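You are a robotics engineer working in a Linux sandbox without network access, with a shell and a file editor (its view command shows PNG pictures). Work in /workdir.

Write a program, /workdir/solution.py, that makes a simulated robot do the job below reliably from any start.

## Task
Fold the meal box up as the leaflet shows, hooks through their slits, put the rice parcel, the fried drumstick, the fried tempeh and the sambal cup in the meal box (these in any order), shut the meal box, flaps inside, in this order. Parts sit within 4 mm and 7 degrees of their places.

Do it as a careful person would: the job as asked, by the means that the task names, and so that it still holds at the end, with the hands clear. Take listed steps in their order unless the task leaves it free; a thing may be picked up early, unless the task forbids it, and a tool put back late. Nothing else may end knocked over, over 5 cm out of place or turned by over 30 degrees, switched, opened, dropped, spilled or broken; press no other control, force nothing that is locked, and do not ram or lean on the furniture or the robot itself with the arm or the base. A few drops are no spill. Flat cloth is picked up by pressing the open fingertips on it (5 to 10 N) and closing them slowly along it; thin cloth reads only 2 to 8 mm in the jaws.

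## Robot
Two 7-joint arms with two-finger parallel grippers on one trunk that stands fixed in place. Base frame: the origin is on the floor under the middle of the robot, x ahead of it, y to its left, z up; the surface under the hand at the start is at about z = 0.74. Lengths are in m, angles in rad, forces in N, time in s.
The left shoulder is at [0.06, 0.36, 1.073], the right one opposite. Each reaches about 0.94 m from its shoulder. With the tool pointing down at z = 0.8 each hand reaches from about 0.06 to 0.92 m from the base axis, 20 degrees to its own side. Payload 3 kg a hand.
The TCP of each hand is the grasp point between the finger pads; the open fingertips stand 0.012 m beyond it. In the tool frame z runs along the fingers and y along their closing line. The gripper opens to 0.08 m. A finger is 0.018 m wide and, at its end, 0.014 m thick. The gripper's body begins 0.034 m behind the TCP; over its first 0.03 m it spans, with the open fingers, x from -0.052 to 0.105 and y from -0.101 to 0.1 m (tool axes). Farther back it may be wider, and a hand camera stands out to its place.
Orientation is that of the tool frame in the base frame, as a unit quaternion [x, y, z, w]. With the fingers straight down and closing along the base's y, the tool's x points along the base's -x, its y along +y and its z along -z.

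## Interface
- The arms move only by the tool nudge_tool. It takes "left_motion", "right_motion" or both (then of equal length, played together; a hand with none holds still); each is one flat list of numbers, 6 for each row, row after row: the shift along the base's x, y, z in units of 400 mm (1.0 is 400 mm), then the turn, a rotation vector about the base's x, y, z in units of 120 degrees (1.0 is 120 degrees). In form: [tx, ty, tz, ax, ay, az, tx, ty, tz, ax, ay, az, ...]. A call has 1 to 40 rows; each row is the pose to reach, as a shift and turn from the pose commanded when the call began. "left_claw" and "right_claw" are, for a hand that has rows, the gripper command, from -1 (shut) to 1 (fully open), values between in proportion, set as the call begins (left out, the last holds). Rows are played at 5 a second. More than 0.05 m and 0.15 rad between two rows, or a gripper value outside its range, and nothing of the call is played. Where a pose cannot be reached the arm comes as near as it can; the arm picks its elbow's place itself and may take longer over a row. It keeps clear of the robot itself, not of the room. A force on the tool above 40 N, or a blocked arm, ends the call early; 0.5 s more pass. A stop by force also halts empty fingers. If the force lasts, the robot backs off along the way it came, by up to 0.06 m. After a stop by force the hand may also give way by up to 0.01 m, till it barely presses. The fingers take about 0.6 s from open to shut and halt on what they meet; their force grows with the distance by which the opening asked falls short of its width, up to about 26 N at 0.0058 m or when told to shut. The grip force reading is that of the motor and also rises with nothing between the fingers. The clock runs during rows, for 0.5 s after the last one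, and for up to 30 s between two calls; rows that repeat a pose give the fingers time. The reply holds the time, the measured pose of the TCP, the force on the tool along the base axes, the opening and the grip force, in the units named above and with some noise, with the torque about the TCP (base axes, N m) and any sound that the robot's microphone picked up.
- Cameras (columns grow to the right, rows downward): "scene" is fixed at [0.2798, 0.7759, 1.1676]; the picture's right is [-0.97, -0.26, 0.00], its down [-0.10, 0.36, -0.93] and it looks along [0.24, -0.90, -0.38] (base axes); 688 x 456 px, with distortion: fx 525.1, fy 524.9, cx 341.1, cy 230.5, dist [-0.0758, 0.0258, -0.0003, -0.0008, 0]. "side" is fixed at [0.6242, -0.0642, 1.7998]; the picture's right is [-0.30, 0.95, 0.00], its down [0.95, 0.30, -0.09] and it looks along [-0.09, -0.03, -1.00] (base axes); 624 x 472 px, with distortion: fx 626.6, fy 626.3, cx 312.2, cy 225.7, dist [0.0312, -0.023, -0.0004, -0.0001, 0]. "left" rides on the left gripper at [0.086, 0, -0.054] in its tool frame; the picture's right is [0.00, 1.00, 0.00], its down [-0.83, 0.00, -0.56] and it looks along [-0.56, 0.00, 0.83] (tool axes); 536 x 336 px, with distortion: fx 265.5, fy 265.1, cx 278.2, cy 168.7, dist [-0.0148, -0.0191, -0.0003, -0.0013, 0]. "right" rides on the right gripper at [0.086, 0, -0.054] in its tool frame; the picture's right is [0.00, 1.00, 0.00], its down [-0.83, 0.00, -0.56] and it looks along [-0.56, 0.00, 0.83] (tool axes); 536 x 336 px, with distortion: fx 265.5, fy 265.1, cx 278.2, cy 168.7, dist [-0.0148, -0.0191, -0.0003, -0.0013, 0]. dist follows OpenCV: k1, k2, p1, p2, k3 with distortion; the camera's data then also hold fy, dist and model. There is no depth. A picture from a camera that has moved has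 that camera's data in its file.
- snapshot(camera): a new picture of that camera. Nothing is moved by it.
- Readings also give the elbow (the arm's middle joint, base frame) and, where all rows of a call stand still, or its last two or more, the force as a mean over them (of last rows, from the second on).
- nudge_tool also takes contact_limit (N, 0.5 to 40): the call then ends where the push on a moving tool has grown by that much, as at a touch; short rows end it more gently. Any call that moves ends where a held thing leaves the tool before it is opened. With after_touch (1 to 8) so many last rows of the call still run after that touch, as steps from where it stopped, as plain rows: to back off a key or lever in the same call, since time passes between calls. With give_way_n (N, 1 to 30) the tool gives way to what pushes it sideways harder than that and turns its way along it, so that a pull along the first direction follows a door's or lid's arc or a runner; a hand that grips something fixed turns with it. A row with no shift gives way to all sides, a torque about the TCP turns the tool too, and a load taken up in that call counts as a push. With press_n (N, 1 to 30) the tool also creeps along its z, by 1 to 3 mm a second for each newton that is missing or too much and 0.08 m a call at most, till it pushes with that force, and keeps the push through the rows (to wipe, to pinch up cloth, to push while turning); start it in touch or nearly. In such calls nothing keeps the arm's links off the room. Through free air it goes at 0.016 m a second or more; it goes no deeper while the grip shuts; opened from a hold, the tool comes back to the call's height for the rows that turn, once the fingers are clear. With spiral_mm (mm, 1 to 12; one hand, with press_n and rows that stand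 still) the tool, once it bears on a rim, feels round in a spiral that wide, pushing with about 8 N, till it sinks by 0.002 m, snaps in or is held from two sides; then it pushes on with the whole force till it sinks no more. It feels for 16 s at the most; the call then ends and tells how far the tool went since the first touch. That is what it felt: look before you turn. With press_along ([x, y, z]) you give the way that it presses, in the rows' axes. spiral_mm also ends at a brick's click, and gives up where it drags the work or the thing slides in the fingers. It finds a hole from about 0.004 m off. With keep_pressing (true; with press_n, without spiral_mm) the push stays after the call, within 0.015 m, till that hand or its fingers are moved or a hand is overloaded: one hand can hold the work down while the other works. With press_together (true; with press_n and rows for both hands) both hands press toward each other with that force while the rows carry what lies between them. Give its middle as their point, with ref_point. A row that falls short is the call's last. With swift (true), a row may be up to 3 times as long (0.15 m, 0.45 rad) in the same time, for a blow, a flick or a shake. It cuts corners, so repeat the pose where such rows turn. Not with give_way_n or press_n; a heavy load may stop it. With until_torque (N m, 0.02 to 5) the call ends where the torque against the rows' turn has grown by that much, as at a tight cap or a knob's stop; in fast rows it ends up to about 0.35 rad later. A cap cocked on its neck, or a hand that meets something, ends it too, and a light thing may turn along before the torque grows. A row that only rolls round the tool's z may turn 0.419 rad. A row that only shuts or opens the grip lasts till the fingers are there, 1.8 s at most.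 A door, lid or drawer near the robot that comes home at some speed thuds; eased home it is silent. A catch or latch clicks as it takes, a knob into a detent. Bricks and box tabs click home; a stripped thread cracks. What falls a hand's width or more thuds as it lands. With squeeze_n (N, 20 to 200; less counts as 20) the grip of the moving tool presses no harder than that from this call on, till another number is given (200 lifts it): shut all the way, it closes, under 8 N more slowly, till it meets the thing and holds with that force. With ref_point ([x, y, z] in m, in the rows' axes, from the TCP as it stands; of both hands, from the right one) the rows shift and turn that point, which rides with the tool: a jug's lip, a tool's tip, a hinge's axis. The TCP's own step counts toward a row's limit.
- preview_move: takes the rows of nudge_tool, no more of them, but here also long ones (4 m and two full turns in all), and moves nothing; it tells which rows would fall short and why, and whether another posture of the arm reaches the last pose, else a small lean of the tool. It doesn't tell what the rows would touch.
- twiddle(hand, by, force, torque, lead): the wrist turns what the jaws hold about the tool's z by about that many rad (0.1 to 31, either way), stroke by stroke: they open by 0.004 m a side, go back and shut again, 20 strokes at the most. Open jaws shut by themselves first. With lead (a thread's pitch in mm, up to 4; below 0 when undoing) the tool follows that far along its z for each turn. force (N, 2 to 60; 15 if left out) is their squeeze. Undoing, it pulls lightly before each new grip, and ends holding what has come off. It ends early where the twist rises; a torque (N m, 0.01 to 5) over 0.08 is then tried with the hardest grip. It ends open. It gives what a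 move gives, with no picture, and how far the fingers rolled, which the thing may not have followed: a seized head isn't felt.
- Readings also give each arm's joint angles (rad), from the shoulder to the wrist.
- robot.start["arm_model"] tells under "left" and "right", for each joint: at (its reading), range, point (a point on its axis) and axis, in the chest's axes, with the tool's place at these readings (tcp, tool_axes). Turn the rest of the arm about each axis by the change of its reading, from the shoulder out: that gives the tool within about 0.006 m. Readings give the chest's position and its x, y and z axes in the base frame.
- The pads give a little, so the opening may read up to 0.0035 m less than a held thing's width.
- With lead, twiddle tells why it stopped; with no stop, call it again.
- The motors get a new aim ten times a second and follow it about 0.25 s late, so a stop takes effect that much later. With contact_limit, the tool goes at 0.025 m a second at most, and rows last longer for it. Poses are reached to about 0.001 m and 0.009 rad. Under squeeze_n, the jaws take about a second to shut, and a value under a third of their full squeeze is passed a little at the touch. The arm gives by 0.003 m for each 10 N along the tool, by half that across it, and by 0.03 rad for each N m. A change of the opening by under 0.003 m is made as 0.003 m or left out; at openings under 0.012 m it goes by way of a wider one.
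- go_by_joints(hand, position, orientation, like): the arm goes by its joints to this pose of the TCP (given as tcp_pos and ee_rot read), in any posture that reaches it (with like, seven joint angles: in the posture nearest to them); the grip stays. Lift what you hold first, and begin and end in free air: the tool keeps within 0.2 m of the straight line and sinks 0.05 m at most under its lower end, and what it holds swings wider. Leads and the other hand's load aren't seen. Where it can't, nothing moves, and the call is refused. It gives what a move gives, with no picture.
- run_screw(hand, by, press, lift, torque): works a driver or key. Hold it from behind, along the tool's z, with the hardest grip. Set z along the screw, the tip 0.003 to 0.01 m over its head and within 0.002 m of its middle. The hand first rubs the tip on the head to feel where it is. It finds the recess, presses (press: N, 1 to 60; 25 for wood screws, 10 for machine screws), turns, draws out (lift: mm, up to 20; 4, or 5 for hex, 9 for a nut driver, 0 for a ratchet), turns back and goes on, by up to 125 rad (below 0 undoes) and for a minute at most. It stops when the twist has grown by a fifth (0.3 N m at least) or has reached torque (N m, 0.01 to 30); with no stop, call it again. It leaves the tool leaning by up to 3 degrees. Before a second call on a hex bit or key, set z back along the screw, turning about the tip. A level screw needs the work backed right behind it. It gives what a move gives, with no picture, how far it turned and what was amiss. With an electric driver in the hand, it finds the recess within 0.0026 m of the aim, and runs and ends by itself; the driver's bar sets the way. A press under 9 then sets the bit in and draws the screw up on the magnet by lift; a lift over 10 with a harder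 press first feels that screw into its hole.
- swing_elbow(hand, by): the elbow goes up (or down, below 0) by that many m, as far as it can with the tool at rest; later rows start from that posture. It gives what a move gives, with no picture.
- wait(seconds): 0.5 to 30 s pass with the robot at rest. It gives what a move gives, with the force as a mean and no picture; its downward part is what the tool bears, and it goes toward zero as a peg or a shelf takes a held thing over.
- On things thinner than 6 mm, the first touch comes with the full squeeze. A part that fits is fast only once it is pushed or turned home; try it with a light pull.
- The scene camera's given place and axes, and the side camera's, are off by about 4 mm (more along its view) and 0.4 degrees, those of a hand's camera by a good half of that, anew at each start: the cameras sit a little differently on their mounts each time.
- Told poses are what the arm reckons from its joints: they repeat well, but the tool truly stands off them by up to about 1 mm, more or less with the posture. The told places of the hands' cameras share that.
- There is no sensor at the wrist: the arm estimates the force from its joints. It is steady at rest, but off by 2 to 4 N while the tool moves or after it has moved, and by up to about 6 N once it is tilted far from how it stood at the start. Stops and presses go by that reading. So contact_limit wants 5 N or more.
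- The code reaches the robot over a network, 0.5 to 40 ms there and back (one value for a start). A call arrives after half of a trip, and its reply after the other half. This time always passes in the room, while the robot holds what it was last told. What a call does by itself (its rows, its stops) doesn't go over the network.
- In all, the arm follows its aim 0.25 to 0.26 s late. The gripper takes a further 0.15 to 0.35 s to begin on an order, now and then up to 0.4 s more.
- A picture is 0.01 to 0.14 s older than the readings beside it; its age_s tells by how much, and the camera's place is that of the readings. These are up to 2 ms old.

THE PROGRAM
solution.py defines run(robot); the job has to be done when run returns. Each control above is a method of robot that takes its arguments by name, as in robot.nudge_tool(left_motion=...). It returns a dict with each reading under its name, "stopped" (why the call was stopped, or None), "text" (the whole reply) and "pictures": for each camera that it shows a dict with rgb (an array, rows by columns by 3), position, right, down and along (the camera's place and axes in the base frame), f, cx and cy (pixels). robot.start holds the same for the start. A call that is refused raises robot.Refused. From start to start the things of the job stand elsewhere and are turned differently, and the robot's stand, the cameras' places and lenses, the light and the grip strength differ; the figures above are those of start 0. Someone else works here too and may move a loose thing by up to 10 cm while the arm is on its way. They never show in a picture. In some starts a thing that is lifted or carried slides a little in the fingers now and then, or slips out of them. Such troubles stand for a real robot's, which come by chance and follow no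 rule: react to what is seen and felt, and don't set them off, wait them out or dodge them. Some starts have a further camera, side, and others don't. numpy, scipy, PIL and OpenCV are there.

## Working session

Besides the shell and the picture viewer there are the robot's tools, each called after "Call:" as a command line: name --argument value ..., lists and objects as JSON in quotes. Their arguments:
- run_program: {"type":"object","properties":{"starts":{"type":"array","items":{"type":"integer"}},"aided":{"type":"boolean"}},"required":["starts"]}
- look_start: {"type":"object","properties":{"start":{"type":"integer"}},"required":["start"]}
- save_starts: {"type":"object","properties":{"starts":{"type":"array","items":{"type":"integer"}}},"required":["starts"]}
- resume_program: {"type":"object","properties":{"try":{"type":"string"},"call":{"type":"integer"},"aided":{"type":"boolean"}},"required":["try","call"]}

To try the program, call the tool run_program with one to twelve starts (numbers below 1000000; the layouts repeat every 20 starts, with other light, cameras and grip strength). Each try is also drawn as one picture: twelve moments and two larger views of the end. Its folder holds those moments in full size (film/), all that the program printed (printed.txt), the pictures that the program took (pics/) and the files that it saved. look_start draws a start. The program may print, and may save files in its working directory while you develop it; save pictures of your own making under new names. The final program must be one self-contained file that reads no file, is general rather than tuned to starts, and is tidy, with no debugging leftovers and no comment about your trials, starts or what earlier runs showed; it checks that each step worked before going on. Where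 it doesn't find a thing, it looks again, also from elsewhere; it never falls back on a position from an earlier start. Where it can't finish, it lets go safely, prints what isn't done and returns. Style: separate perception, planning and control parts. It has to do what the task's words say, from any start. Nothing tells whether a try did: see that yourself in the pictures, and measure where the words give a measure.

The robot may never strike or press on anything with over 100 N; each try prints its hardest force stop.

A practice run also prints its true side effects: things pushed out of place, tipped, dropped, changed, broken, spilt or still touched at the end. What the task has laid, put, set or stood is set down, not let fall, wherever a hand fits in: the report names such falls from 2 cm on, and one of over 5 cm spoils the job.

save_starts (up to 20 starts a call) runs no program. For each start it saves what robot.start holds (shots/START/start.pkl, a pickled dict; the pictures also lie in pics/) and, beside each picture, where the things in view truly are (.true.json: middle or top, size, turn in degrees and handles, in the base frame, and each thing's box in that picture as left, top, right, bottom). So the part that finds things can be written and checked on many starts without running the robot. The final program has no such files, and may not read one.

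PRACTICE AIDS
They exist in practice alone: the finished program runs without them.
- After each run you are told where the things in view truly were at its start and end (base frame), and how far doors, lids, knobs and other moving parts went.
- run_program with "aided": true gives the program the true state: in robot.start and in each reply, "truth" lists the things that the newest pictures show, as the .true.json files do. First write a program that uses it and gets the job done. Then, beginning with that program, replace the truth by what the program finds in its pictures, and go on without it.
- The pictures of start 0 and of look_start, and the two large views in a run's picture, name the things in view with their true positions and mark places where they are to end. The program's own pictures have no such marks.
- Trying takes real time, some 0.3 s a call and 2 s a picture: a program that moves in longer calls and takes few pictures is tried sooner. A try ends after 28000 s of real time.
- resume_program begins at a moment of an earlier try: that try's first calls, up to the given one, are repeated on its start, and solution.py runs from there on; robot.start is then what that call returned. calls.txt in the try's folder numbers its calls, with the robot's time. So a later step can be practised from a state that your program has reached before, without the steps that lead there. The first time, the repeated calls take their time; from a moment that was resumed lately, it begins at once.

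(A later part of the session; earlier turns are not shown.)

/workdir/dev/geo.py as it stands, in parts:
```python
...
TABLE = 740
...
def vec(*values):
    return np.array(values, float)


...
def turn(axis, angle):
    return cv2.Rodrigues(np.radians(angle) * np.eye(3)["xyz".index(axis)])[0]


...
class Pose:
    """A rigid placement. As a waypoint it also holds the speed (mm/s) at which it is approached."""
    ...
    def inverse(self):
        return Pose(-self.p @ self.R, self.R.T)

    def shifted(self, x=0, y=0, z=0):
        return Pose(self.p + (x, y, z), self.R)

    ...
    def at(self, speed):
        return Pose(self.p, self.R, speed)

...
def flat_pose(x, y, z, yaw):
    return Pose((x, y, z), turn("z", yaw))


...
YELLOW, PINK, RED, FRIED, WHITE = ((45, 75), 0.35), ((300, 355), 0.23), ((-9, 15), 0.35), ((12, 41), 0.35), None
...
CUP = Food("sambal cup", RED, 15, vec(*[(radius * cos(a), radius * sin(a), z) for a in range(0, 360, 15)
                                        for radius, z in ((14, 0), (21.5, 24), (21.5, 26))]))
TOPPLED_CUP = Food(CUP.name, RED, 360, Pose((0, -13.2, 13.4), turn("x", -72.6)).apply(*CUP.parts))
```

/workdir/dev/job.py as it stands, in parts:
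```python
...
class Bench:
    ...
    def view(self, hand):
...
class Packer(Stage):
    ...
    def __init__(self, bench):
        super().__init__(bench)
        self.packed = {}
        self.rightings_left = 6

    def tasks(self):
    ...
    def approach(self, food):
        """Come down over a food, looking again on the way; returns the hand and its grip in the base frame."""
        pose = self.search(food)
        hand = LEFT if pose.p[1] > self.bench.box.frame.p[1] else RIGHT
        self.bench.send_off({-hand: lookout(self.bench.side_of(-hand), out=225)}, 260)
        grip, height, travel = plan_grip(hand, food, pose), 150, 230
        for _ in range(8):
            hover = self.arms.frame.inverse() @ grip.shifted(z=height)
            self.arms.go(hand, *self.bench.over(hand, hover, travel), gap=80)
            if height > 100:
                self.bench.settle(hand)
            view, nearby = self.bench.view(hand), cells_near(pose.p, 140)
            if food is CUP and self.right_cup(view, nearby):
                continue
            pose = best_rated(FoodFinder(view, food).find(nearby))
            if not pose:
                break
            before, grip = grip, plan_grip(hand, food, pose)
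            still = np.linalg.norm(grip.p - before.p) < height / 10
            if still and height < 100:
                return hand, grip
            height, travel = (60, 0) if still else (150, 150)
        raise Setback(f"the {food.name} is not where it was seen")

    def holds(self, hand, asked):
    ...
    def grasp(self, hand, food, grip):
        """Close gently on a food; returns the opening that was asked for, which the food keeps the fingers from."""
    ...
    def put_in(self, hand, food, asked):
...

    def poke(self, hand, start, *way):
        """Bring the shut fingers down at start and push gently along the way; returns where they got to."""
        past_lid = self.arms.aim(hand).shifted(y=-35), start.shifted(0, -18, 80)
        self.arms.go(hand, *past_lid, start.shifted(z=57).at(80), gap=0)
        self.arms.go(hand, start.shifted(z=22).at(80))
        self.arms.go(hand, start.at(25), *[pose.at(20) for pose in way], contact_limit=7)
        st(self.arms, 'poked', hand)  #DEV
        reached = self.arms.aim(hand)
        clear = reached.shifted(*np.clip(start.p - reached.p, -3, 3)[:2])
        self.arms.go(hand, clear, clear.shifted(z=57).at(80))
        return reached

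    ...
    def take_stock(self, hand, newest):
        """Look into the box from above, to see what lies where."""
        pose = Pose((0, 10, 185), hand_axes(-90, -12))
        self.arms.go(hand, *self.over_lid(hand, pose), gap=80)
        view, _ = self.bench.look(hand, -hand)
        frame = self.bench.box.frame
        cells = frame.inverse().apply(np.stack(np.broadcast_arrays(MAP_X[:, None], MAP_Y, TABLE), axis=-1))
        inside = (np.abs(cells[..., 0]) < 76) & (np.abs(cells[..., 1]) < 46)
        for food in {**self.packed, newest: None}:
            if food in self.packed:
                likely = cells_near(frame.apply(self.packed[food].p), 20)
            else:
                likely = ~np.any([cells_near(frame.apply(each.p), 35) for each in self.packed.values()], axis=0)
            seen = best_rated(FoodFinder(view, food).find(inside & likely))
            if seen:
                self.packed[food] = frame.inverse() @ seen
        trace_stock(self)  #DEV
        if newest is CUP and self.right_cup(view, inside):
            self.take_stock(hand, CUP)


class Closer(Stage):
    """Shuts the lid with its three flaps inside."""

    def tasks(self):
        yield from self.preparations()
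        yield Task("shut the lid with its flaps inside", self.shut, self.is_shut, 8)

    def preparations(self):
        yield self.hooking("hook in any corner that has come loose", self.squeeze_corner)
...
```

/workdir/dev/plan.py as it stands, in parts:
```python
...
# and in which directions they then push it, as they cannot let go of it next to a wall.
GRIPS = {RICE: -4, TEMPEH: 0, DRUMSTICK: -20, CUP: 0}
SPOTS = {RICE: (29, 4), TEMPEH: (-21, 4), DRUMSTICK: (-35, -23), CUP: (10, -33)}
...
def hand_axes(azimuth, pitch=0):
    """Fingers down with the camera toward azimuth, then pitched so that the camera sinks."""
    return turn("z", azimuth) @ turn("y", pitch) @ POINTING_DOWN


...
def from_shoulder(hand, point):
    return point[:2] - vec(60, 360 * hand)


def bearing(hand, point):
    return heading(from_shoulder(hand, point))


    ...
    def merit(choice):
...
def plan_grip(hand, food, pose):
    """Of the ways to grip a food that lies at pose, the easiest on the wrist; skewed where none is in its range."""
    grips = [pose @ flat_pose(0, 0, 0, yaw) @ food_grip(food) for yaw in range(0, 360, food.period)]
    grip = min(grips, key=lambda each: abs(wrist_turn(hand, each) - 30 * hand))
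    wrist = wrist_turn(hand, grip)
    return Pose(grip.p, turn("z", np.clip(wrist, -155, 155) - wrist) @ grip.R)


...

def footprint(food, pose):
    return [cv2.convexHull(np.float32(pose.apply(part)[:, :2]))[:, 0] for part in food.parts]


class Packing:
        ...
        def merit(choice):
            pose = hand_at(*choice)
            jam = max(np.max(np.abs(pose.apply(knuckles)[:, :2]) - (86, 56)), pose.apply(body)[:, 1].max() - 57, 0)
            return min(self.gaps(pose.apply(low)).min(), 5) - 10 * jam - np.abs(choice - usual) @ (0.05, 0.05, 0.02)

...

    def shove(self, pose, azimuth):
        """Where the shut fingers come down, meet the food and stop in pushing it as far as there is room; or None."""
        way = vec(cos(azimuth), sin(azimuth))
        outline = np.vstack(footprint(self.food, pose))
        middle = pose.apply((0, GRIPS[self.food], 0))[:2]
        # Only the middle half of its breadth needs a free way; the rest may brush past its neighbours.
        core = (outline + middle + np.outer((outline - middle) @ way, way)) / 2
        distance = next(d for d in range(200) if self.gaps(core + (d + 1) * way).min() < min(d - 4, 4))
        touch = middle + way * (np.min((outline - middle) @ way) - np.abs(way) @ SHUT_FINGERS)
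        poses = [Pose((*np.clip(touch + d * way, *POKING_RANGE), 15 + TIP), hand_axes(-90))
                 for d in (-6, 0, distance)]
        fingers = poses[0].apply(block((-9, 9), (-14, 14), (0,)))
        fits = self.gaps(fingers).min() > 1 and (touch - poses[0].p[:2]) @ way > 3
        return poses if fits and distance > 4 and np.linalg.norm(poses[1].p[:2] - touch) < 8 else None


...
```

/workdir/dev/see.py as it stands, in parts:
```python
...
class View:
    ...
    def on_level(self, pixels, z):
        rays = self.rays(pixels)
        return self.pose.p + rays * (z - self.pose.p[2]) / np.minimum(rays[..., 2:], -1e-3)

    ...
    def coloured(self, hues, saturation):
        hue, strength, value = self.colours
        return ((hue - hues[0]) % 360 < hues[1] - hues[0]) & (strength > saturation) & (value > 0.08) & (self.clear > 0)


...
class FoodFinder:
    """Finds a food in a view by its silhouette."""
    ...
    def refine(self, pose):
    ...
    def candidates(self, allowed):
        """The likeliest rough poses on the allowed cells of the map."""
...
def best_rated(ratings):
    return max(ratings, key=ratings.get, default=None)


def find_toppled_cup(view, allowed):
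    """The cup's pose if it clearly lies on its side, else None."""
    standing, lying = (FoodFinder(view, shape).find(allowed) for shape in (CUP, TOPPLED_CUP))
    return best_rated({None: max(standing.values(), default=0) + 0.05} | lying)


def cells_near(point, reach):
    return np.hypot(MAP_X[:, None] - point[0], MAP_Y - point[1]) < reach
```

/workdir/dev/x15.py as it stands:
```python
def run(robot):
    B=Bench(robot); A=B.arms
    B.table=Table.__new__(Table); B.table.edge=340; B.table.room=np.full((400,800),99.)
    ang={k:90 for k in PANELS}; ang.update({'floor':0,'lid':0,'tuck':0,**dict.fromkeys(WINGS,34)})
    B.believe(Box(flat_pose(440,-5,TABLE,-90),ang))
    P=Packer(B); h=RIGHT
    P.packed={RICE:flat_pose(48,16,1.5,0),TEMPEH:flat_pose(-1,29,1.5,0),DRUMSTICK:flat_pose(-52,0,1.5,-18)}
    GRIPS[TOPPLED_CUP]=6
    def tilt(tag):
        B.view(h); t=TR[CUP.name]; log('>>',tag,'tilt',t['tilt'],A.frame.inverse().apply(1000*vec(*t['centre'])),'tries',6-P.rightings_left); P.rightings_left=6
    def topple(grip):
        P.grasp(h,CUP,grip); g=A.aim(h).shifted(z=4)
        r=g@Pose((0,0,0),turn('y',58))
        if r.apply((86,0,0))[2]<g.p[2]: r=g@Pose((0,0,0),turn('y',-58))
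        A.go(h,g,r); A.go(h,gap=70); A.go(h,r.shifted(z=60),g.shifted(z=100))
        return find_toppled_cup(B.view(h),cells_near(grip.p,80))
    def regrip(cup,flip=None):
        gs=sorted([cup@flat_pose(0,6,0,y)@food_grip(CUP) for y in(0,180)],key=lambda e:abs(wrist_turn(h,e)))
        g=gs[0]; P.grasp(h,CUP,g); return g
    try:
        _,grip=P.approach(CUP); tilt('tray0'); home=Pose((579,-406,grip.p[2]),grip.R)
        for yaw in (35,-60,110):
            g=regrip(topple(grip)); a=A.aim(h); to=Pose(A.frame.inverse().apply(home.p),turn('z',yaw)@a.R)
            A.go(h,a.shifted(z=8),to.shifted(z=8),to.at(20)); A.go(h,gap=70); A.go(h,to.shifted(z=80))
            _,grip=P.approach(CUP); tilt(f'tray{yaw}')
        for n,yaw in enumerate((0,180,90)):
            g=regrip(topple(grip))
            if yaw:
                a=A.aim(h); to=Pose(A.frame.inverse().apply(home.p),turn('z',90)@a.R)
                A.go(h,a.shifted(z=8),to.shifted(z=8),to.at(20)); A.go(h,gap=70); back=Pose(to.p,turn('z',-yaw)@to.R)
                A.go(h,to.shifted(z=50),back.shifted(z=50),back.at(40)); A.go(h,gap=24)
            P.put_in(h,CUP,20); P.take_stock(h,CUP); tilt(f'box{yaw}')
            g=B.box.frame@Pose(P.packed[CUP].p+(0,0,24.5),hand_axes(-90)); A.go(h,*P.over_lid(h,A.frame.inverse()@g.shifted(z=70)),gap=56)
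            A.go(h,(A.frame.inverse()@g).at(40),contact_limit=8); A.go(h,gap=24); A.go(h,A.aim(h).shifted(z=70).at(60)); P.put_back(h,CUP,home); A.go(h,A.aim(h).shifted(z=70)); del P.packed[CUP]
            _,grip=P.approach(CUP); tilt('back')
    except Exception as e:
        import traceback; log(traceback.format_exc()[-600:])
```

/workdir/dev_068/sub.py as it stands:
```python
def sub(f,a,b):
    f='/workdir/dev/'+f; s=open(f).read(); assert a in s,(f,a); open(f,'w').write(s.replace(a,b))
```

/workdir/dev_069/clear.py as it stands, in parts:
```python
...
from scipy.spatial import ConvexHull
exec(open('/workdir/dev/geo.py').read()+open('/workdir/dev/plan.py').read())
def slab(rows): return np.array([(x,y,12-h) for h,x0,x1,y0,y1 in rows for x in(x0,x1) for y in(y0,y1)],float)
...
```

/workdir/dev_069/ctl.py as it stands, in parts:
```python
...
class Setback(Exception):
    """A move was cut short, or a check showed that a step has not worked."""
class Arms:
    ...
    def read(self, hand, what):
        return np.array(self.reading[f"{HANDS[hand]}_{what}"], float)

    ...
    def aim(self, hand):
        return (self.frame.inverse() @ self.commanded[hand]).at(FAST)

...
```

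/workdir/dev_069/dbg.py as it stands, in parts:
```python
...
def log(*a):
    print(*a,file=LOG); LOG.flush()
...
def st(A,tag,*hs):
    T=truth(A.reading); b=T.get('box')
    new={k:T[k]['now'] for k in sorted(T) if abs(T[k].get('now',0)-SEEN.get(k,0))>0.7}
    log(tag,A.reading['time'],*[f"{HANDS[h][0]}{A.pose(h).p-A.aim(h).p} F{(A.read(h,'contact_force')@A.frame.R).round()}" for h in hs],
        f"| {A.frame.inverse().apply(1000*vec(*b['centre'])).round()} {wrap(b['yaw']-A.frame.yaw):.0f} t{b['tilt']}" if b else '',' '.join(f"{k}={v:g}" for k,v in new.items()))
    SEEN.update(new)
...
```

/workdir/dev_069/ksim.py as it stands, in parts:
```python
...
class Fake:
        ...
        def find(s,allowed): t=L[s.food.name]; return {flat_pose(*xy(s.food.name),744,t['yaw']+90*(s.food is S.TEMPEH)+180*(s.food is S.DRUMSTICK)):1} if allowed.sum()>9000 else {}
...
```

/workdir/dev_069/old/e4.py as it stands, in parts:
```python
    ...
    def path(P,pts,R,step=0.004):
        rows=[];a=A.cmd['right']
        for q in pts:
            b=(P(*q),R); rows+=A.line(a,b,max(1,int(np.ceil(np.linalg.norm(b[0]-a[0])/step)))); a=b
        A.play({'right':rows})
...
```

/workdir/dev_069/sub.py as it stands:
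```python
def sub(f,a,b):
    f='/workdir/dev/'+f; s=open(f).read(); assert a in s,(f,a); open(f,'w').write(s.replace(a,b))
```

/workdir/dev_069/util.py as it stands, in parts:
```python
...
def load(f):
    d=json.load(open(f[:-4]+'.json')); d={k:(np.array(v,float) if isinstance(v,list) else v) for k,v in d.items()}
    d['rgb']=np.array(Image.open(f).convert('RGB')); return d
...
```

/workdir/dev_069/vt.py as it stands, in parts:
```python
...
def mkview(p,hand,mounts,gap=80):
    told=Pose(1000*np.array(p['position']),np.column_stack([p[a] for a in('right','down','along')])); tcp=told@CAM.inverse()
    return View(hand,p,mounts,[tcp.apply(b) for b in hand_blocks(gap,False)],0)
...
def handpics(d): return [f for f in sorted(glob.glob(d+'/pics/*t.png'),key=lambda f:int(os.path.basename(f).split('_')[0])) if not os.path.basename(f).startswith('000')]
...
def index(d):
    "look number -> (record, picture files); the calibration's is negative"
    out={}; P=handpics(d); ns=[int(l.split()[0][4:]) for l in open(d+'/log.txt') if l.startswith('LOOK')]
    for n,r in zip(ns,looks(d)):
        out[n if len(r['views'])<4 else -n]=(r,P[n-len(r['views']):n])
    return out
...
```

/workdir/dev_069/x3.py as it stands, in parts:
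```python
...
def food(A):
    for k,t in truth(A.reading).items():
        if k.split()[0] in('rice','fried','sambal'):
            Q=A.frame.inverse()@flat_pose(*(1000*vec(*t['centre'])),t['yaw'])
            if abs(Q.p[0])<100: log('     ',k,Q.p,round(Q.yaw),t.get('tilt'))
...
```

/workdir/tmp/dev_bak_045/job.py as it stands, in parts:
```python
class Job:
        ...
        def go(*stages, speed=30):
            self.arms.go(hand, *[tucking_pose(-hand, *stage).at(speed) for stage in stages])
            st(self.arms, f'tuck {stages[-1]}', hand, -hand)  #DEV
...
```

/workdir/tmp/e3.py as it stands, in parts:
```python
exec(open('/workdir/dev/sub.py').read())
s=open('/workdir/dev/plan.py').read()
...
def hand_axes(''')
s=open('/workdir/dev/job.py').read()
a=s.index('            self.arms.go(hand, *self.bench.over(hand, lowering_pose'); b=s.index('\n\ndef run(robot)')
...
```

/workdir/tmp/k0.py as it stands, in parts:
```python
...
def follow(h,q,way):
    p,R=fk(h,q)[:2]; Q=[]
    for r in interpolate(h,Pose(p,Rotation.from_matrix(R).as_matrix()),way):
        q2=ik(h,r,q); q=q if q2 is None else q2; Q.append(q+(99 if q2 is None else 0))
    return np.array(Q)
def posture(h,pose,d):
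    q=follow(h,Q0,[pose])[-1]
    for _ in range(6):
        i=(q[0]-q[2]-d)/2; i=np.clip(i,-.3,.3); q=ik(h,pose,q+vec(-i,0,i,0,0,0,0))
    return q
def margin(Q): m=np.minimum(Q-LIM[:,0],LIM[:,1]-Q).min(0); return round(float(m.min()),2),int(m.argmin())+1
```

View /workdir/tmp/a.png

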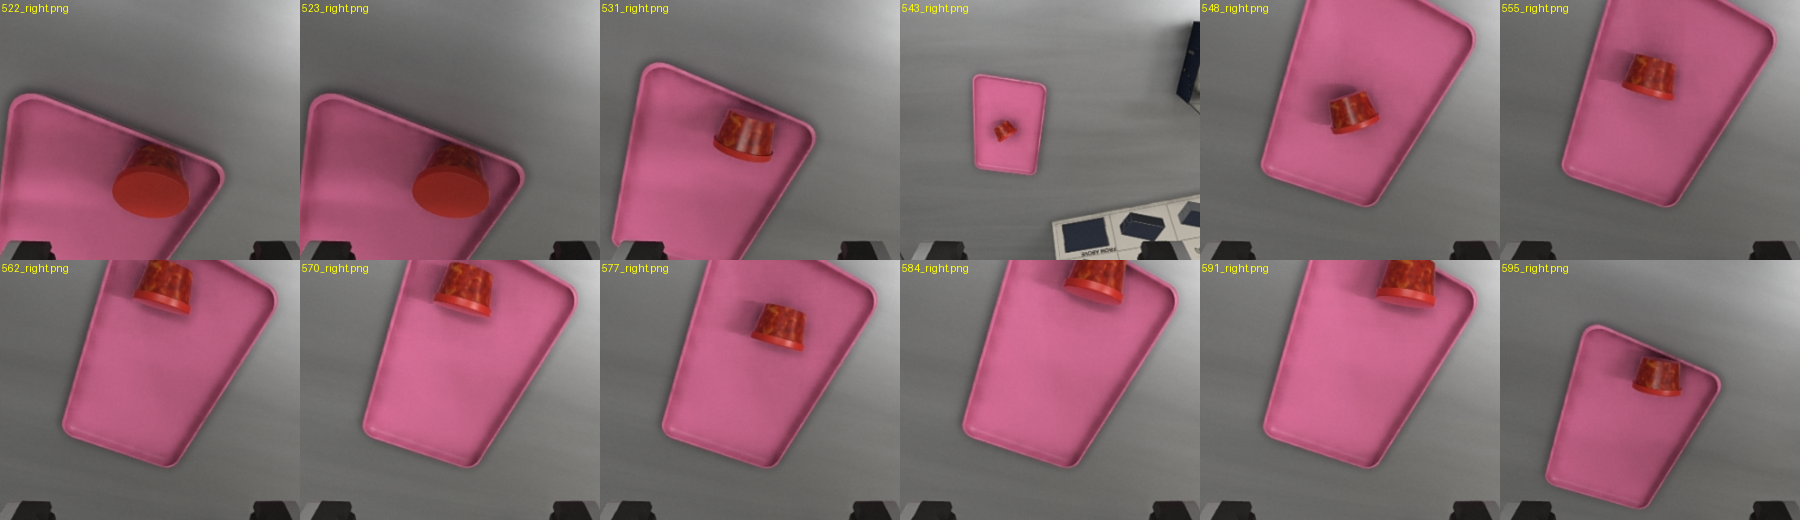

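```bash
cd /workdir && python3 - <<'EOF'
exec(open('dev/sub.py').read())
import re,shutil
shutil.copy('dev_069/plan.py','dev/plan.py')
old=open('dev_069/job.py').read(); new=open('dev/job.py').read()
a=old[old.index('    def shove(self'):old.index('class Closer')]
new=new[:new.index('    def poke(self')]+a+new[new.index('class Closer'):]
open('dev/job.py','w').write(new)
sub('geo.py','Pose((0, -13.2, 13.4), turn("x", -72.6))','Pose((0, 13.2, 13.4), turn("x", 72.6))')
sub('plan.py','DRUMSTICK: -20, CUP: 0}','DRUMSTICK: -20, CUP: 0, TOPPLED_CUP: -8}')
sub('plan.py','''def footprint(food, pose):''','''def righting_pose(hand, grip, pitch):
    """In the base frame: the hand at a grip, with its camera raised by pitch and its wrist away from the box."""
    return Pose(grip.p + (0, 0, 5), hand_axes(bearing(hand, grip.p) - 100 * hand, -pitch))


def footprint(food, pose):''')
sub('job.py','''        self.rightings_left = 6
''','''        self.rightings_left = 3
''')
sub('job.py','''            view, nearby = self.bench.view(hand), cells_near(pose.p, 140)
            if food is CUP and self.right_cup(view, nearby):
                continue
            pose = best_rated(FoodFinder(view, food).find(nearby))
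''','''            view = self.bench.view(hand)
            pose = best_rated(FoodFinder(view, food).find(cells_near(pose.p, 140)))
''')
sub('job.py','''            height, travel = (60, 0) if still else (150, 150)
        raise Setback(f"the {food.name} is not where it was seen")
''','''            toppled = still and food is CUP and self.rightings_left and find_toppled_cup(view, cells_near(pose.p, 30))
            if toppled:
                self.right_cup(hand, toppled)
            height, travel = (60, 0) if still and not toppled else (150, 150)
        raise Setback(f"the {food.name} is not where it was seen")

    def right_cup(self, hand, cup):
        """Take the cup that lies on its side, and roll it so far that it settles on its foot."""
        self.rightings_left -= 1
        log('TOPPLED', cup.p, round(cup.yaw))  #DEV
        grip, into_frame = plan_grip(hand, TOPPLED_CUP, cup), self.arms.frame.inverse()
        level, rolled = (into_frame @ righting_pose(hand, grip, pitch) for pitch in (0, 52))
        self.arms.go(hand, into_frame @ grip.shifted(z=150))
        self.grasp(hand, TOPPLED_CUP, grip)
        self.arms.go(hand, self.arms.aim(hand).shifted(z=15), level.shifted(z=10), rolled.shifted(z=10), carrying=True)
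        self.arms.go(hand, rolled.at(25), contact_limit=7)
        st(self.arms, f'rolled {self.arms.pose(hand).p - rolled.p}', hand)  #DEV
        self.arms.go(hand, gap=CUP.width + 22)
        self.arms.go(hand, rolled.shifted(z=50).at(100), level.shifted(z=100))
''')
sub('job.py','''            seen = best_rated(FoodFinder(view, food).find(inside & likely))
''','''            seen = best_rated(FoodFinder(view, food).find(inside & likely))
            if food is CUP and (toppled := find_toppled_cup(view, inside)):
                print("The sambal cup lies on its side in the box, where there is no room to stand it up.")
                seen = toppled
''')
EOF
cat tmp/k0.py | head -60; sed -n 1,60p dev/ksim.py
```

```text
import sys; sys.path.insert(0,'/workdir/dev')
from kin import *
exec(''.join(open('/workdir/dev/'+f).read()+'\n' for f in 'geo.py see.py plan.py'.split()))
np.set_printoptions(precision=2,suppress=True,linewidth=200)
Q0=vec(0.2,-0.2,0.3,2.4,0,0.96,0.28)
def follow(h,q,way):
    p,R=fk(h,q)[:2]; Q=[]
    for r in interpolate(h,Pose(p,Rotation.from_matrix(R).as_matrix()),way):
        q2=ik(h,r,q); q=q if q2 is None else q2; Q.append(q+(99 if q2 is None else 0))
    return np.array(Q)
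def posture(h,pose,d):
    q=follow(h,Q0,[pose])[-1]
    for _ in range(6):
        i=(q[0]-q[2]-d)/2; i=np.clip(i,-.3,.3); q=ik(h,pose,q+vec(-i,0,i,0,0,0,0))
    return q
def margin(Q): m=np.minimum(Q-LIM[:,0],LIM[:,1]-Q).min(0); return round(float(m.min()),2),int(m.argmin())+1
"""ksim.py [-v] [-b] layouts... : the whole flow with ideal vision and min-norm IK; reports kinematic trouble"""
import sys,os,json,numpy as np,collections
sys.path[:0]=['/workdir','/workdir/dev']; os.chdir('/workdir/tmp')
import solution as S, kin
from solution import Pose,vec,Rotation,HANDS,flat_pose,cv2,ndimage
from scipy.spatial import ConvexHull
LAY=json.load(open('/workdir/dev/layouts.json'))
def slab(rows): return np.array([(x,y,12-h) for h,x0,x1,y0,y1 in rows for x in(x0,x1) for y in(y0,y1)],float)
BODY={k:ConvexHull(v).equations for k,v in dict(palm=slab([(45.5,-16,16,-95,95),(52,-19.5,19.5,-98,98),(60,-21,21,-101,101),(100,-29,29,-101,101),(115,-31,31,-85,85)]),
  bulge=slab([(57.5,-52.5,0,-16,16),(92,-52.5,0,-16,16)]),cam=slab([(59,84,94,-13,13),(76,70,107,-13,13),(92,78,100,-13,13)]),rod=slab([(66,78,86,-7,7),(80,10,86,-7,7),(100,10,30,-7,7)])).items()}
def fill(o):
    return np.array([(x,y,.75) for x in S.steps(o[:,0].min(),o[:,0].max(),7) for y in S.steps(o[:,1].min(),o[:,1].max(),7) if cv2.pointPolygonTest(o.astype('f4'),(x,y),True)>-.5])
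PTS=[fill(p.outline) for p in S.PANELS.values()]; PN=np.concatenate([[i]*len(p) for i,p in enumerate(PTS)]); PTS=np.vstack(PTS)
class Fake:
    class Refused(Exception): pass
    def __init__(s):
        s.q={1:vec(0.197,-0.182,0.101,2.361,0.023,0.96,0.283),-1:vec(0.117,-0.415,0.131,2.52,0.061,1.033,0.206)}
        s.P={h:Pose(*kin.fk(h,s.q[h])[:2]) for h in HANDS}; s.gap={1:80,-1:80}; s.t=0; s.task=0; s.W={}; s.C={h:kin.capsules(h,s.q[h]) for h in HANDS}; s.B=None
        for p in s.P.values(): p.R=Rotation.from_matrix(p.R).as_matrix()
    def r(s):
        o=dict(time=round(s.t,1),text='time: 0\nheard: click',stopped=None)
        for h,n in HANDS.items(): o.update({n+'_tcp_pos':s.P[h].p/1000,n+'_ee_rot':Rotation.from_matrix(s.P[h].R).as_quat(),n+'_finger_gap':s.gap[h]/1000,n+'_joint angles':s.q[h].round(3).tolist(),n+'_elbow':[0,0,0],n+'_contact_force':[0,0,0],n+'_grasp_force':0})
        return o
    def note(s,k,v,info=''):
        if v<s.W.get((s.task,k),(9e9,))[0]: s.W[s.task,k]=v,f'{info} t{s.t:.0f}'
    def wait(s,seconds): s.t+=seconds; return s.r()
    def go_by_joints(s,hand,like,position,orientation):
        h=1 if hand=='left' else -1; s.P[h]=Pose(1000*vec(*position),Rotation.from_quat(orientation).as_matrix()); q=kin.ik(h,s.P[h],like); s.q[h]=s.q[h] if q is None else q; s.C[h]=kin.capsules(h,s.q[h]); s.t+=2; return s.r()
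    def nudge_tool(s,**a):
        rows={h:np.reshape(a[n+'_motion'],(-1,6)) for h,n in HANDS.items() if n+'_motion' in a}; P0=dict(s.P)
        for h in rows: s.gap[h]=40*(a.get(HANDS[h]+'_claw',s.gap[h]/40-1)+1)
        for i in range(len(next(iter(rows.values())))):
            s.t+=.2
            for h,r in rows.items():
                n=HANDS[h][0]; was=s.P[h]; P=s.P[h]=Pose(P0[h].p+400*r[i,:3],Rotation.from_rotvec(r[i,3:]*np.radians(120)).as_matrix()@P0[h].R)
                q=kin.ik(h,P,s.q[h])
                if q is None: s.note(n+'reach',-1,P.p.round()); continue
                d=np.abs(q-s.q[h]); s.note(n+'jump',.65-d.max(),f'q{d.argmax()+1}'); s.q[h]=q
                m=np.minimum(q-kin.LIM[:,0],kin.LIM[:,1]-q); s.note(n+'lim',m.min()-.12,f'q{m.argmin()+1}={q[m.argmin()]:.2f}')
                s.C[h]=kin.capsules(h,q); el=(s.C[h][0][0]+s.C[h][0][1])/2; s.note(n+'elbow',np.hypot(*el[:2])-170,el.round())
                if '-b' in sys.argv and s.B and P.p[2]<740+230:
                    W=s.B.box.place(PN,PTS); L=P.inverse().apply(W); at=s.B.box.frame.inverse().apply(P.p).round()
                    D={k:(L@E[:,:3].T+E[:,3]).max(1) for k,E in BODY.items()}
                    if np.linalg.norm(P.p-was.p)>22: D['fing']=np.max([np.abs(L[:,0])-10,np.abs(np.abs(L[:,1])-s.gap[h]/2-10)-10,np.abs(L[:,2]+11)-23],0)-3
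                    for k in(2,3,4):
                        p0,p1,rr=s.C[h][k]; t=np.clip((W-p0)@(p1-p0)/np.sum((p1-p0)**2),0,1); D[f'link{k+3}']=np.linalg.norm(W-p0-t[:,None]*(p1-p0),axis=1)-rr
                    for k,d in D.items(): s.note(n+k,d.min()-.5,f'{S.TN.get(list(S.PANELS)[PN[d.argmin()]])}{at}')
            d=kin.between(s.C[1],s.C[-1]); s.note('arms',d[0]-(8 if d[1]==d[2]>=5 else 25),d)
        s.t+=.5; return s.r()
def simulate(k,shift=(0,0,0)):
    L=LAY[str(k)]; f=Fake(); xy=lambda n:1000*vec(*L[n]['centre'][:2]); S.ALL.clear()
    T=Table0.__new__(Table0); T.edge=int(50*round((L['edge']-345)/50)+340); taken=np.zeros((400,800),np.uint8); taken[S.MAP_X>T.edge+315]=1
    for a,b,w in((S.RICE,S.CUP,65),(S.DRUMSTICK,S.TEMPEH,70)):
        c=flat_pose(*(.6*xy(a.name)+.4*xy(b.name)),0,S.heading(xy(b.name)-xy(a.name))).apply([(*p,0) for p in S.rectangle(-100,100,-w,w)])
        cv2.fillConvexPoly(taken,((c[:,1::-1]-(-800,200))/2).astype(np.int32),1)
    T.room=2*(ndimage.distance_transform_edt(1-taken)-ndimage.distance_transform_edt(taken)); S.Table=lambda v:T
    first=[flat_pose(*xy('meal box'),740,L['meal box']['yaw'])]
    S.locate_box=lambda v,b,*a,**k:S.Box(first.pop(),b.angles) if first else b
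    S.folding_place=lambda t:(lambda p:flat_pose(*(p.p+(*shift[:2],0)),p.yaw+shift[2]))(fp0(t))
    class Finder:
```

```bash
cd /workdir && cat > tmp/k20.py <<'EOF'
exec(open('tmp/k0.py').read())
import json
LAY=json.load(open('dev/layouts.json'))
for k in range(20):
    c=1000*vec(*LAY[str(k)]['sambal cup']['centre'][:2]); h=1 if c[1]>0 else -1; out=[]
    q=posture(h,plan_grip(h,CUP,flat_pose(*c,744,0)).shifted(z=150),-.3)
    for yaw in range(0,360,90):
        g=plan_grip(h,TOPPLED_CUP,flat_pose(*c,744,yaw))
        Q=follow(h,q,[g.shifted(z=150),g,righting_pose(h,g,0),righting_pose(h,g,52)]); out.append(margin(Q))
    print(k,c,round(np.linalg.norm(from_shoulder(h,c))),min(out),Q[-1][4:])
EOF
python3 tmp/k20.py
python3 - <<'EOF'
s=open('/workdir/dev/x15.py').read()
s=s.replace("    GRIPS[TOPPLED_CUP]=6\n","").replace("flat_pose(0,6,0,y)","flat_pose(0,-8,0,y)").replace("6-P.rightings_left); P.rightings_left=6","3-P.rightings_left); P.rightings_left=3").replace("(35,-60,110)","(35,-60,110,170)")
a=s.index("        for n,yaw in"); b=s.index("    except Exc")
s=s[:a]+"        g=regrip(topple(grip)); P.put_in(h,CUP,20); P.take_stock(h,CUP); tilt('box')\n"+s[b:]
open('/workdir/dev/x15.py','w').write(s)
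EOF
python3 dev/mk.py x15.py
```

```text
0 [ 626. -327.] 567 (0.45, 7) [0.71 1.08 0.64]
1 [ 524. -398.] 466 (0.43, 7) [0.83 1.02 0.44]
2 [ 652. -536.] 618 (0.41, 7) [0.83 1.23 0.65]
3 [ 692. -333.] 633 (0.49, 7) [0.67 1.17 0.75]
4 [ 435. -268.] 386 (-0.26, 7) [0.45 0.75 0.6 ]
5 [ 552. -296.] 496 (0.28, 7) [0.7  0.98 0.55]
6 [ 563. -586.] 551 (0.24, 7) [0.91 1.19 0.51]
7 [ 614. -305.] 557 (0.4, 7) [0.69 1.06 0.63]
8 [ 645. -418.] 588 (0.59, 7) [0.78 1.15 0.63]
9 [ 560. -427.] 504 (0.42, 7) [0.83 1.07 0.49]
10 [ 730. -623.] 720 (0.36, 7) [0.79 1.42 0.87]
11 [ 547. -464.] 498 (0.33, 7) [0.87 1.09 0.46]
12 [ 537. -308.] 480 (0.27, 7) [0.72 0.97 0.53]
13 [ 523. -539.] 496 (0.18, 7) [0.93 1.14 0.42]
14 [ 591. -427.] 535 (0.47, 7) [0.82 1.1  0.53]
15 [ 748. -497.] 702 (0.53, 2) [0.71 1.34 0.85]
16 [ 585. -445.] 532 (0.44, 7) [0.83 1.1  0.53]
17 [ 625. -319.] 566 (0.43, 7) [0.7  1.08 0.64]
18 [ 637. -433.] 582 (0.55, 7) [0.8  1.15 0.61]
19 [ 547. -380.] 487 (0.49, 7) [0.8  1.03 0.49]
```

Call:
resume_program --try "070_start261" --call 435 --aided true

```text
start 261: the program ran to its end; ended at 1032 s after 188 calls; force stops 0; side effects: none; picture: runs/072_start261/film.png
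truly, at the start (base frame, m): meal box middle [0.61, -0.162, 0.741], turned 81.0 degrees; rice parcel middle [0.618, -0.412, 0.76], turned -103.0 degrees; meal box inside top [0.61, -0.162, 0.741], turned 81.0 degrees; fried drumstick middle [0.562, 0.283, 0.759], turned -87.0 degrees; fried tempeh middle [0.471, 0.272, 0.753], turned -101.0 degrees; sambal cup middle [0.525, -0.398, 0.757], turned -99.0 degrees; yellow tray middle [0.536, 0.271, 0.746], turned -95.0 degrees; meal box left lid wing middle [0.424, -0.229, 0.741], turned to 0.0 degrees (shut 90.0, open 0.0); meal box back left hook middle [0.513, -0.283, 0.741], turned to 0.0 degrees (shut 90.0, open 0.0); meal box back left corner tab middle [0.508, -0.256, 0.741], turned to 0.0 degrees (shut 90.0, open 0.0); meal box back right hook middle [0.557, -0.017, 0.741], turned to 0.0 degrees (shut 90.0, open 0.0); meal box back right corner tab middle [0.543, -0.041, 0.741], turned to 0.0 degrees (shut 90.0, open 0.0); meal box left wall middle [0.591, -0.278, 0.741], turned to 0.0 degrees (shut 90.0, open 0.0); pink tray middle [0.579, -0.406, 0.746], turned -99.0 degrees; meal box lid middle [0.439, -0.134, 0.741], turned to -0.0 degrees (shut 90.0, open 0.0); meal box right lid wing middle [0.455, -0.04, 0.741], turned to 0.0 degrees (shut 90.0, open 0.0)
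truly, at the end (base frame, m): meal box middle [0.447, -0.003, 0.741], turned -90.0 degrees; rice parcel middle [0.464, -0.052, 0.757], turned -88.0 degrees; meal box inside top [0.447, -0.003, 0.741], turned -90.0 degrees; fried drumstick middle [0.455, 0.047, 0.756], turned 74.0 degrees; fried tempeh middle [0.475, -0.003, 0.75], turned 1.0 degrees; sambal cup middle [0.592, -0.414, 0.757], turned -114.0 degrees; pink tray middle [0.579, -0.406, 0.746], turned -99.0 degrees; meal box left lid wing middle [0.5, 0.09, 0.855], turned to 35.3 degrees (shut 90.0, open 0.0); meal box tuck flap middle [0.507, -0.003, 0.926], turned to -0.0 degrees (shut 90.0, open 0.0); meal box left wall middle [0.447, 0.085, 0.77], turned to 89.9 degrees (shut 90.0, open 0.0); meal box back left corner tab middle [0.486, 0.087, 0.768], turned to 89.8 degrees (shut 90.0, open 0.0); meal box front left corner tab middle [0.407, 0.087, 0.768], turned to 90.0 degrees (shut 90.0, open 0.0); meal box lid middle [0.506, -0.003, 0.856], turned to -1.5 degrees (shut 90.0, open 0.0); yellow tray middle [0.536, 0.271, 0.746], turned -95.0 degrees; meal box right lid wing middle [0.5, -0.097, 0.855], turned to 35.0 degrees (shut 90.0, open 0.0); meal box back wall middle [0.505, -0.003, 0.769], turned to 90.3 degrees (shut 90.0, open 0.0)
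truly, parts that move: meal box left lid wing turns from 90 (shut) to 0 (open) degrees: 0 at the start, 0 to 35.3 on the way, 35.3 at the end; meal box back left hook turns from 90 (shut) to 0 (open) degrees: 0 at the start, 0 to 87.7 on the way, 87.7 at the end; meal box back left corner tab turns from 90 (shut) to 0 (open) degrees: 0 at the start, 0 to 89.8 on the way, 89.8 at the end; meal box back right hook turns from 90 (shut) to 0 (open) degrees: 0 at the start, 0 to 0 on the way, 0 at the end; meal box back right corner tab turns from 90 (shut) to 0 (open) degrees: 0 at the start, 0 to 89.7 on the way, 89.7 at the end; meal box left wall turns from 90 (shut) to 0 (open) degrees: 0 at the start, 0 to 89.9 on the way, 89.9 at the end; meal box lid turns from 90 (shut) to 0 (open) degrees: -0 at the start, -1.5 to -0 on the way, -1.5 at the end; meal box right lid wing turns from 90 (shut) to 0 (open) degrees: 0 at the start, 0 to 35 on the way, 35 at the end
```

```bash
cd /workdir && grep -v "food\|^LOOK" runs/072_start261/log.txt | cut -c1-130
```

```text
TOPPLED [ 537.3 -374.8  744. ] 70
grasp 38.5 42.0 14.6
   !! stopped in row 2 (right hand): the force on the tool changed by as much as was asked; the commanded pose now lies on the row
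rolled [-0.2  1.   1.9] 760.3 r[0. 0. 0.] F[0. 0. 4.] | [-1. -2.  1.] 1 t0 BLT=89.8 BRT=89.7 FLT=90 LID=-1.5 LW=89.9 LWG=35.3 RWG=
>> tray0 tilt 0 [369.2 101.3  17. ] tries 1
grasp 38.5 42.0 14.3
grasp 38.5 42.0 14.7
TOPPLED [ 591.9 -433.2  744. ] 122
grasp 38.5 41.2 11.3
   !! stopped in row 2 (right hand): the force on the tool changed by as much as was asked; the commanded pose now lies on the row
rolled [0.5 0.4 1.8] 829.7 r[0. 0. 0.] F[ 0. -2.  5.] | [-1. -1.  1.] 0 t0 BW=90.3 FW=90.1
>> tray35 tilt 0 [427.7 154.8  17. ] tries 1
grasp 38.5 42.0 14.4
grasp 38.5 42.0 14.4
TOPPLED [ 573.8 -396.5  744. ] 21
grasp 38.5 42.0 14.7
   !! stopped in row 2 (right hand): the force on the tool changed by as much as was asked; the commanded pose now lies on the row
rolled [-0.3  0.2  1.2] 895.9 r[0. 0. 0.] F[ 1. -0.  5.] | [-1. -1.  1.] 0 t0 
>> tray-60 tilt 0 [393.6 130.2  17. ] tries 1
grasp 38.5 42.0 14.6
grasp 38.5 42.0 14.2
TOPPLED [ 590. -414.  744.] -153
grasp 38.5 42.0 14.3
rolled [ 0.4 -0.1  0.2] 960.6 r[ 0.4 -0.1  0.2] F[-0.  0.  4.] | [-1. -1.  1.] 0 t0 
>> tray110 tilt 0 [408.9 142.8  17. ] tries 1
grasp 38.5 42.0 14.5
grasp 38.5 42.0 14.7
>> tray170 tilt 75 [401.3 144.   23. ] tries 0
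grasp 38.5 41.2 14.0
Traceback (most recent call last):
  File "solution.py", line 1992, in run
    g=regrip(topple(grip)); P.put_in(h,CUP,20); P.take_stock(h,CUP); tilt('box')
  File "solution.py", line 1984, in regrip
TypeError: unsupported operand type(s) for @: 'NoneType' and 'Pose'
```

```bash
cd /workdir && grep "food\|>>" runs/072_start261/log.txt | sed 's/err.*\] [-0-9]*//' | awk '{printf "%s; ",$0} />>/{print ""}' | sed 's/al cup//g; s/  */ /g'; python3 - <<'EOF'
from PIL import Image,ImageDraw
import glob,os
d='runs/072_start261/pics/'
fs=sorted(glob.glob(d+'*right.png'))[-10:-2]
W=Image.new('RGB',(4*400,300*2))
for i,f in enumerate(fs):
    m=Image.open(f).convert('RGB').crop((170,50,390,215)).resize((400,300),Image.BICUBIC); ImageDraw.Draw(m).text((2,2),os.path.basename(f),fill='yellow'); W.paste(m,(400*(i%4),300*(i//4)))
W.save('tmp/a.png')
EOF
```

```text
 food2 ; food2 0.64t; food3 0.62t; food3 0.62t; food3 0.92t; food4 0.93t; food4 0.93t; food4 0.71t; food5 0.86t; >> tray0 tilt 0 [369.2 101.3 17. ] tries 1; 
 food7 0.68t; food7 0.84t; food9 ; food9 0.56t; food10 0.62t; food10 0.62t; food10 0.90t; food11 0.93t; food11 0.93t; food11 0.74t; food12 0.86t 0.86t; >> tray35 tilt 0 [427.7 154.8 17. ] tries 1; 
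 food14 0.69t; food14 0.85t; food16 ; food16 0.64t; food17 0.59t; food17 0.59t; food17 0.79t; food18 0.93t; food18 0.93t; food18 0.79t; food19 0.85t; >> tray-60 tilt 0 [393.6 130.2 17. ] tries 1; 
 food21 0.68t; food21 0.84t; food23 ; food23 0.80t; food24 0.69t; food24 0.69t; food24 0.88t; food25 0.93t; food25 0.93t; food25 0.73t; food26 0.85t; >> tray110 tilt 0 [408.9 142.8 17. ] tries 1; 
 food28 0.68t; food28 0.84t; food30 ; food30 0.81t; food31 0.79t; food31 0.79t; food31 0.74t; food32 0.78t; >> tray170 tilt 75 [401.3 144. 23. ] tries 0; 
 food34 0.90t; food34 0.70t; gs=sorted([cup@flat_pose(0,-8,0,y)@food_grip(CUP) for y in(0,180)],key=lambda e:abs(wrist_turn(h,e))); 
```

View /workdir/tmp/a.png

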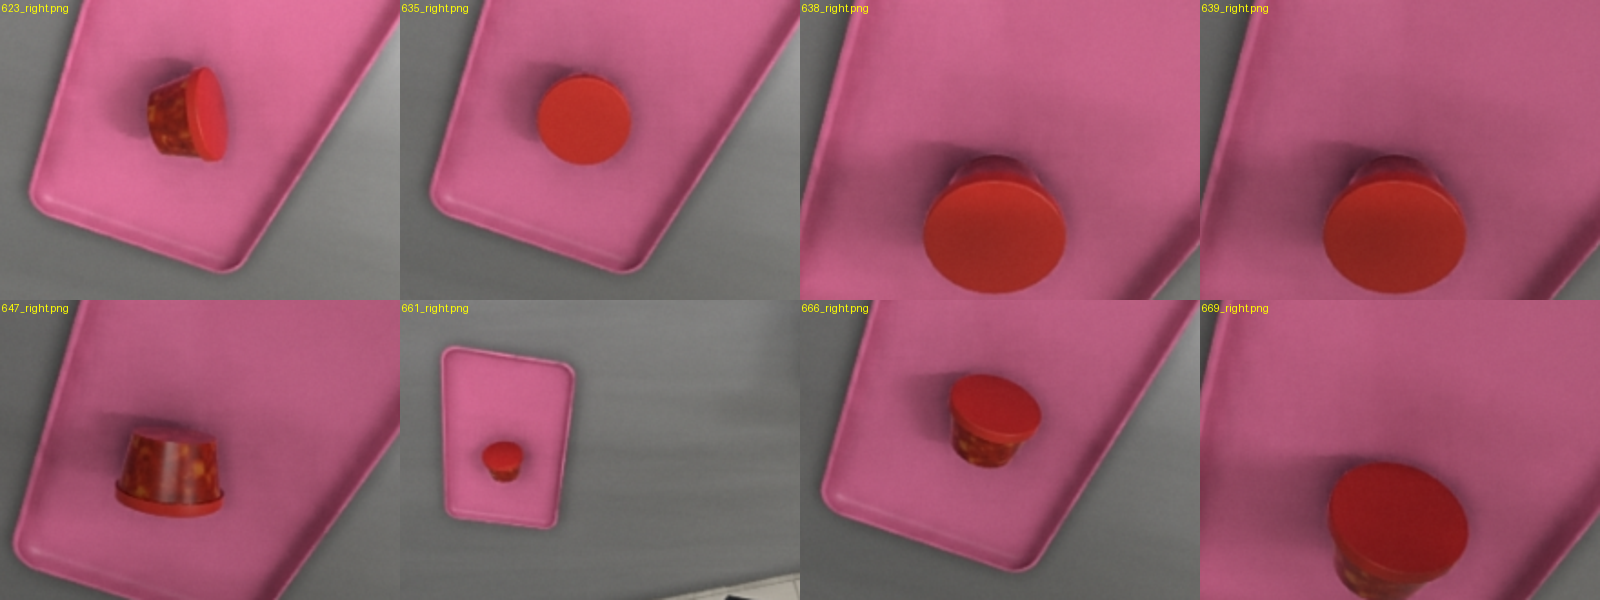

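```bash
cd /workdir && python3 - <<'EOF'
exec(open('dev/sub.py').read())
sub('geo.py','((14, 0), (21.5, 24), (21.5, 26))','((15, 0), (21.5, 23), (21.5, 26))')
sub('geo.py','Pose((0, 13.2, 13.4), turn("x", 72.6))','Pose((0, 13, 14.5), turn("x", 75))')
EOF
cat > tmp/t22.py <<'EOF'
exec(open('/workdir/dev/vt.py').read())
from multiprocessing import Pool
cv2.setNumThreads(1)
def one(f):
    hand=1 if 'left' in f else -1
    v=mkview(load(f),hand,{1:Pose(),-1:Pose()})
    red=v.coloured(*RED)&(ndimage.distance_transform_edt(~v.coloured(*PINK))<30) if v.pose.p[2]>1100 else v.coloured(*RED); lab,n=ndimage.label(red)
    z=v.pose.p[2]-TABLE
    if not n or not(220<z<270 or z>450): return
    big=np.bincount(lab.ravel())[1:].max()
    if big<(900 if z<400 else 150): return
    ys,xs=np.nonzero(lab==np.bincount(lab.ravel())[1:].argmax()+1)
    p=v.on_level(vec(xs.mean(),ys.mean()),TABLE+18); out=[]
    for hi in(15,24,40):
        CUP.colour=TOPPLED_CUP.colour=((-9,hi),.35)
        for k in(CUP,TOPPLED_CUP):
            F=FoodFinder(v,k); out.append(round(float(max([F.merit(F.refine(c)) for c in F.candidates(cells_near(p,30))[:1]],default=0)),2))
    return f[5:-10],round(z),out
fs=sorted(glob.glob('runs/072*/pics/*right.png'))+['runs/070_start261/pics/498_right.png']
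for d in sorted(glob.glob('runs/069*'))[:6]: fs+=[f for f in handpics(d)[-24:-13] if 'right' in f]
with Pool(4) as p: R=[r for r in p.map(one,fs) if r]
for r in sorted(R,key=lambda r:round(r[1],-1)): print(r[0][9:12],r[0][-3:],r[1],*r[2])
EOF
time python3 tmp/t22.py
```

```text
261 484 232 0.62 0.89 0.62 0.89 0.62 0.89
261 495 232 0.61 0.89 0.61 0.89 0.61 0.89
261 508 232 0.91 0.76 0.91 0.76 0.91 0.76
261 537 232 0.62 0.85 0.62 0.85 0.62 0.85
261 550 232 0.9 0.72 0.9 0.72 0.9 0.72
261 580 232 0.59 0.78 0.59 0.78 0.59 0.78
261 593 232 0.92 0.73 0.92 0.73 0.92 0.73
261 623 232 0.69 0.86 0.69 0.86 0.69 0.86
261 635 232 0.92 0.73 0.92 0.73 0.92 0.73
261 666 232 0.78 0.73 0.78 0.73 0.78 0.73
221 460 232 0.96 0.71 0.96 0.71 0.96 0.71
225 487 232 0.93 0.71 0.93 0.71 0.93 0.71
225 493 232 0.93 0.72 0.93 0.72 0.93 0.72
226 515 232 0.91 0.73 0.91 0.73 0.91 0.73
229 454 232 0.94 0.7 0.94 0.7 0.94 0.7
230 461 232 0.93 0.69 0.93 0.69 0.93 0.69
231 537 231 0.96 0.71 0.96 0.71 0.96 0.71
261 498 257 0.58 0.83 0.59 0.83 0.59 0.84
221 476 256 0.9 0.63 0.9 0.63 0.9 0.64
225 509 256 0.94 0.66 0.93 0.65 0.93 0.65
226 531 256 0.96 0.67 0.96 0.66 0.96 0.69
229 471 257 0.93 0.66 0.93 0.66 0.93 0.66
230 477 256 0.86 0.62 0.85 0.61 0.85 0.61
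231 554 256 0.92 0.65 0.92 0.65 0.92 0.65
261 531 474 0.55 0.81 0.55 0.81 0.55 0.81
261 617 474 0.78 0.82 0.78 0.82 0.78 0.82
221 454 474 0.82 0.84 0.82 0.84 0.82 0.84
229 449 474 0.81 0.84 0.81 0.84 0.81 0.84
231 531 474 0.83 0.86 0.83 0.86 0.83 0.86
261 490 475 0.63 0.81 0.63 0.81 0.63 0.81
261 575 475 0.62 0.87 0.62 0.87 0.62 0.87
261 661 475 0.8 0.82 0.8 0.82 0.8 0.82
225 481 475 0.8 0.84 0.8 0.84 0.8 0.84
226 508 475 0.76 0.8 0.76 0.8 0.76 0.8
230 453 475 0.85 0.83 0.85 0.83 0.85 0.83
real	1m1.882s
user	1m57.052s
sys	0m1.857s
```

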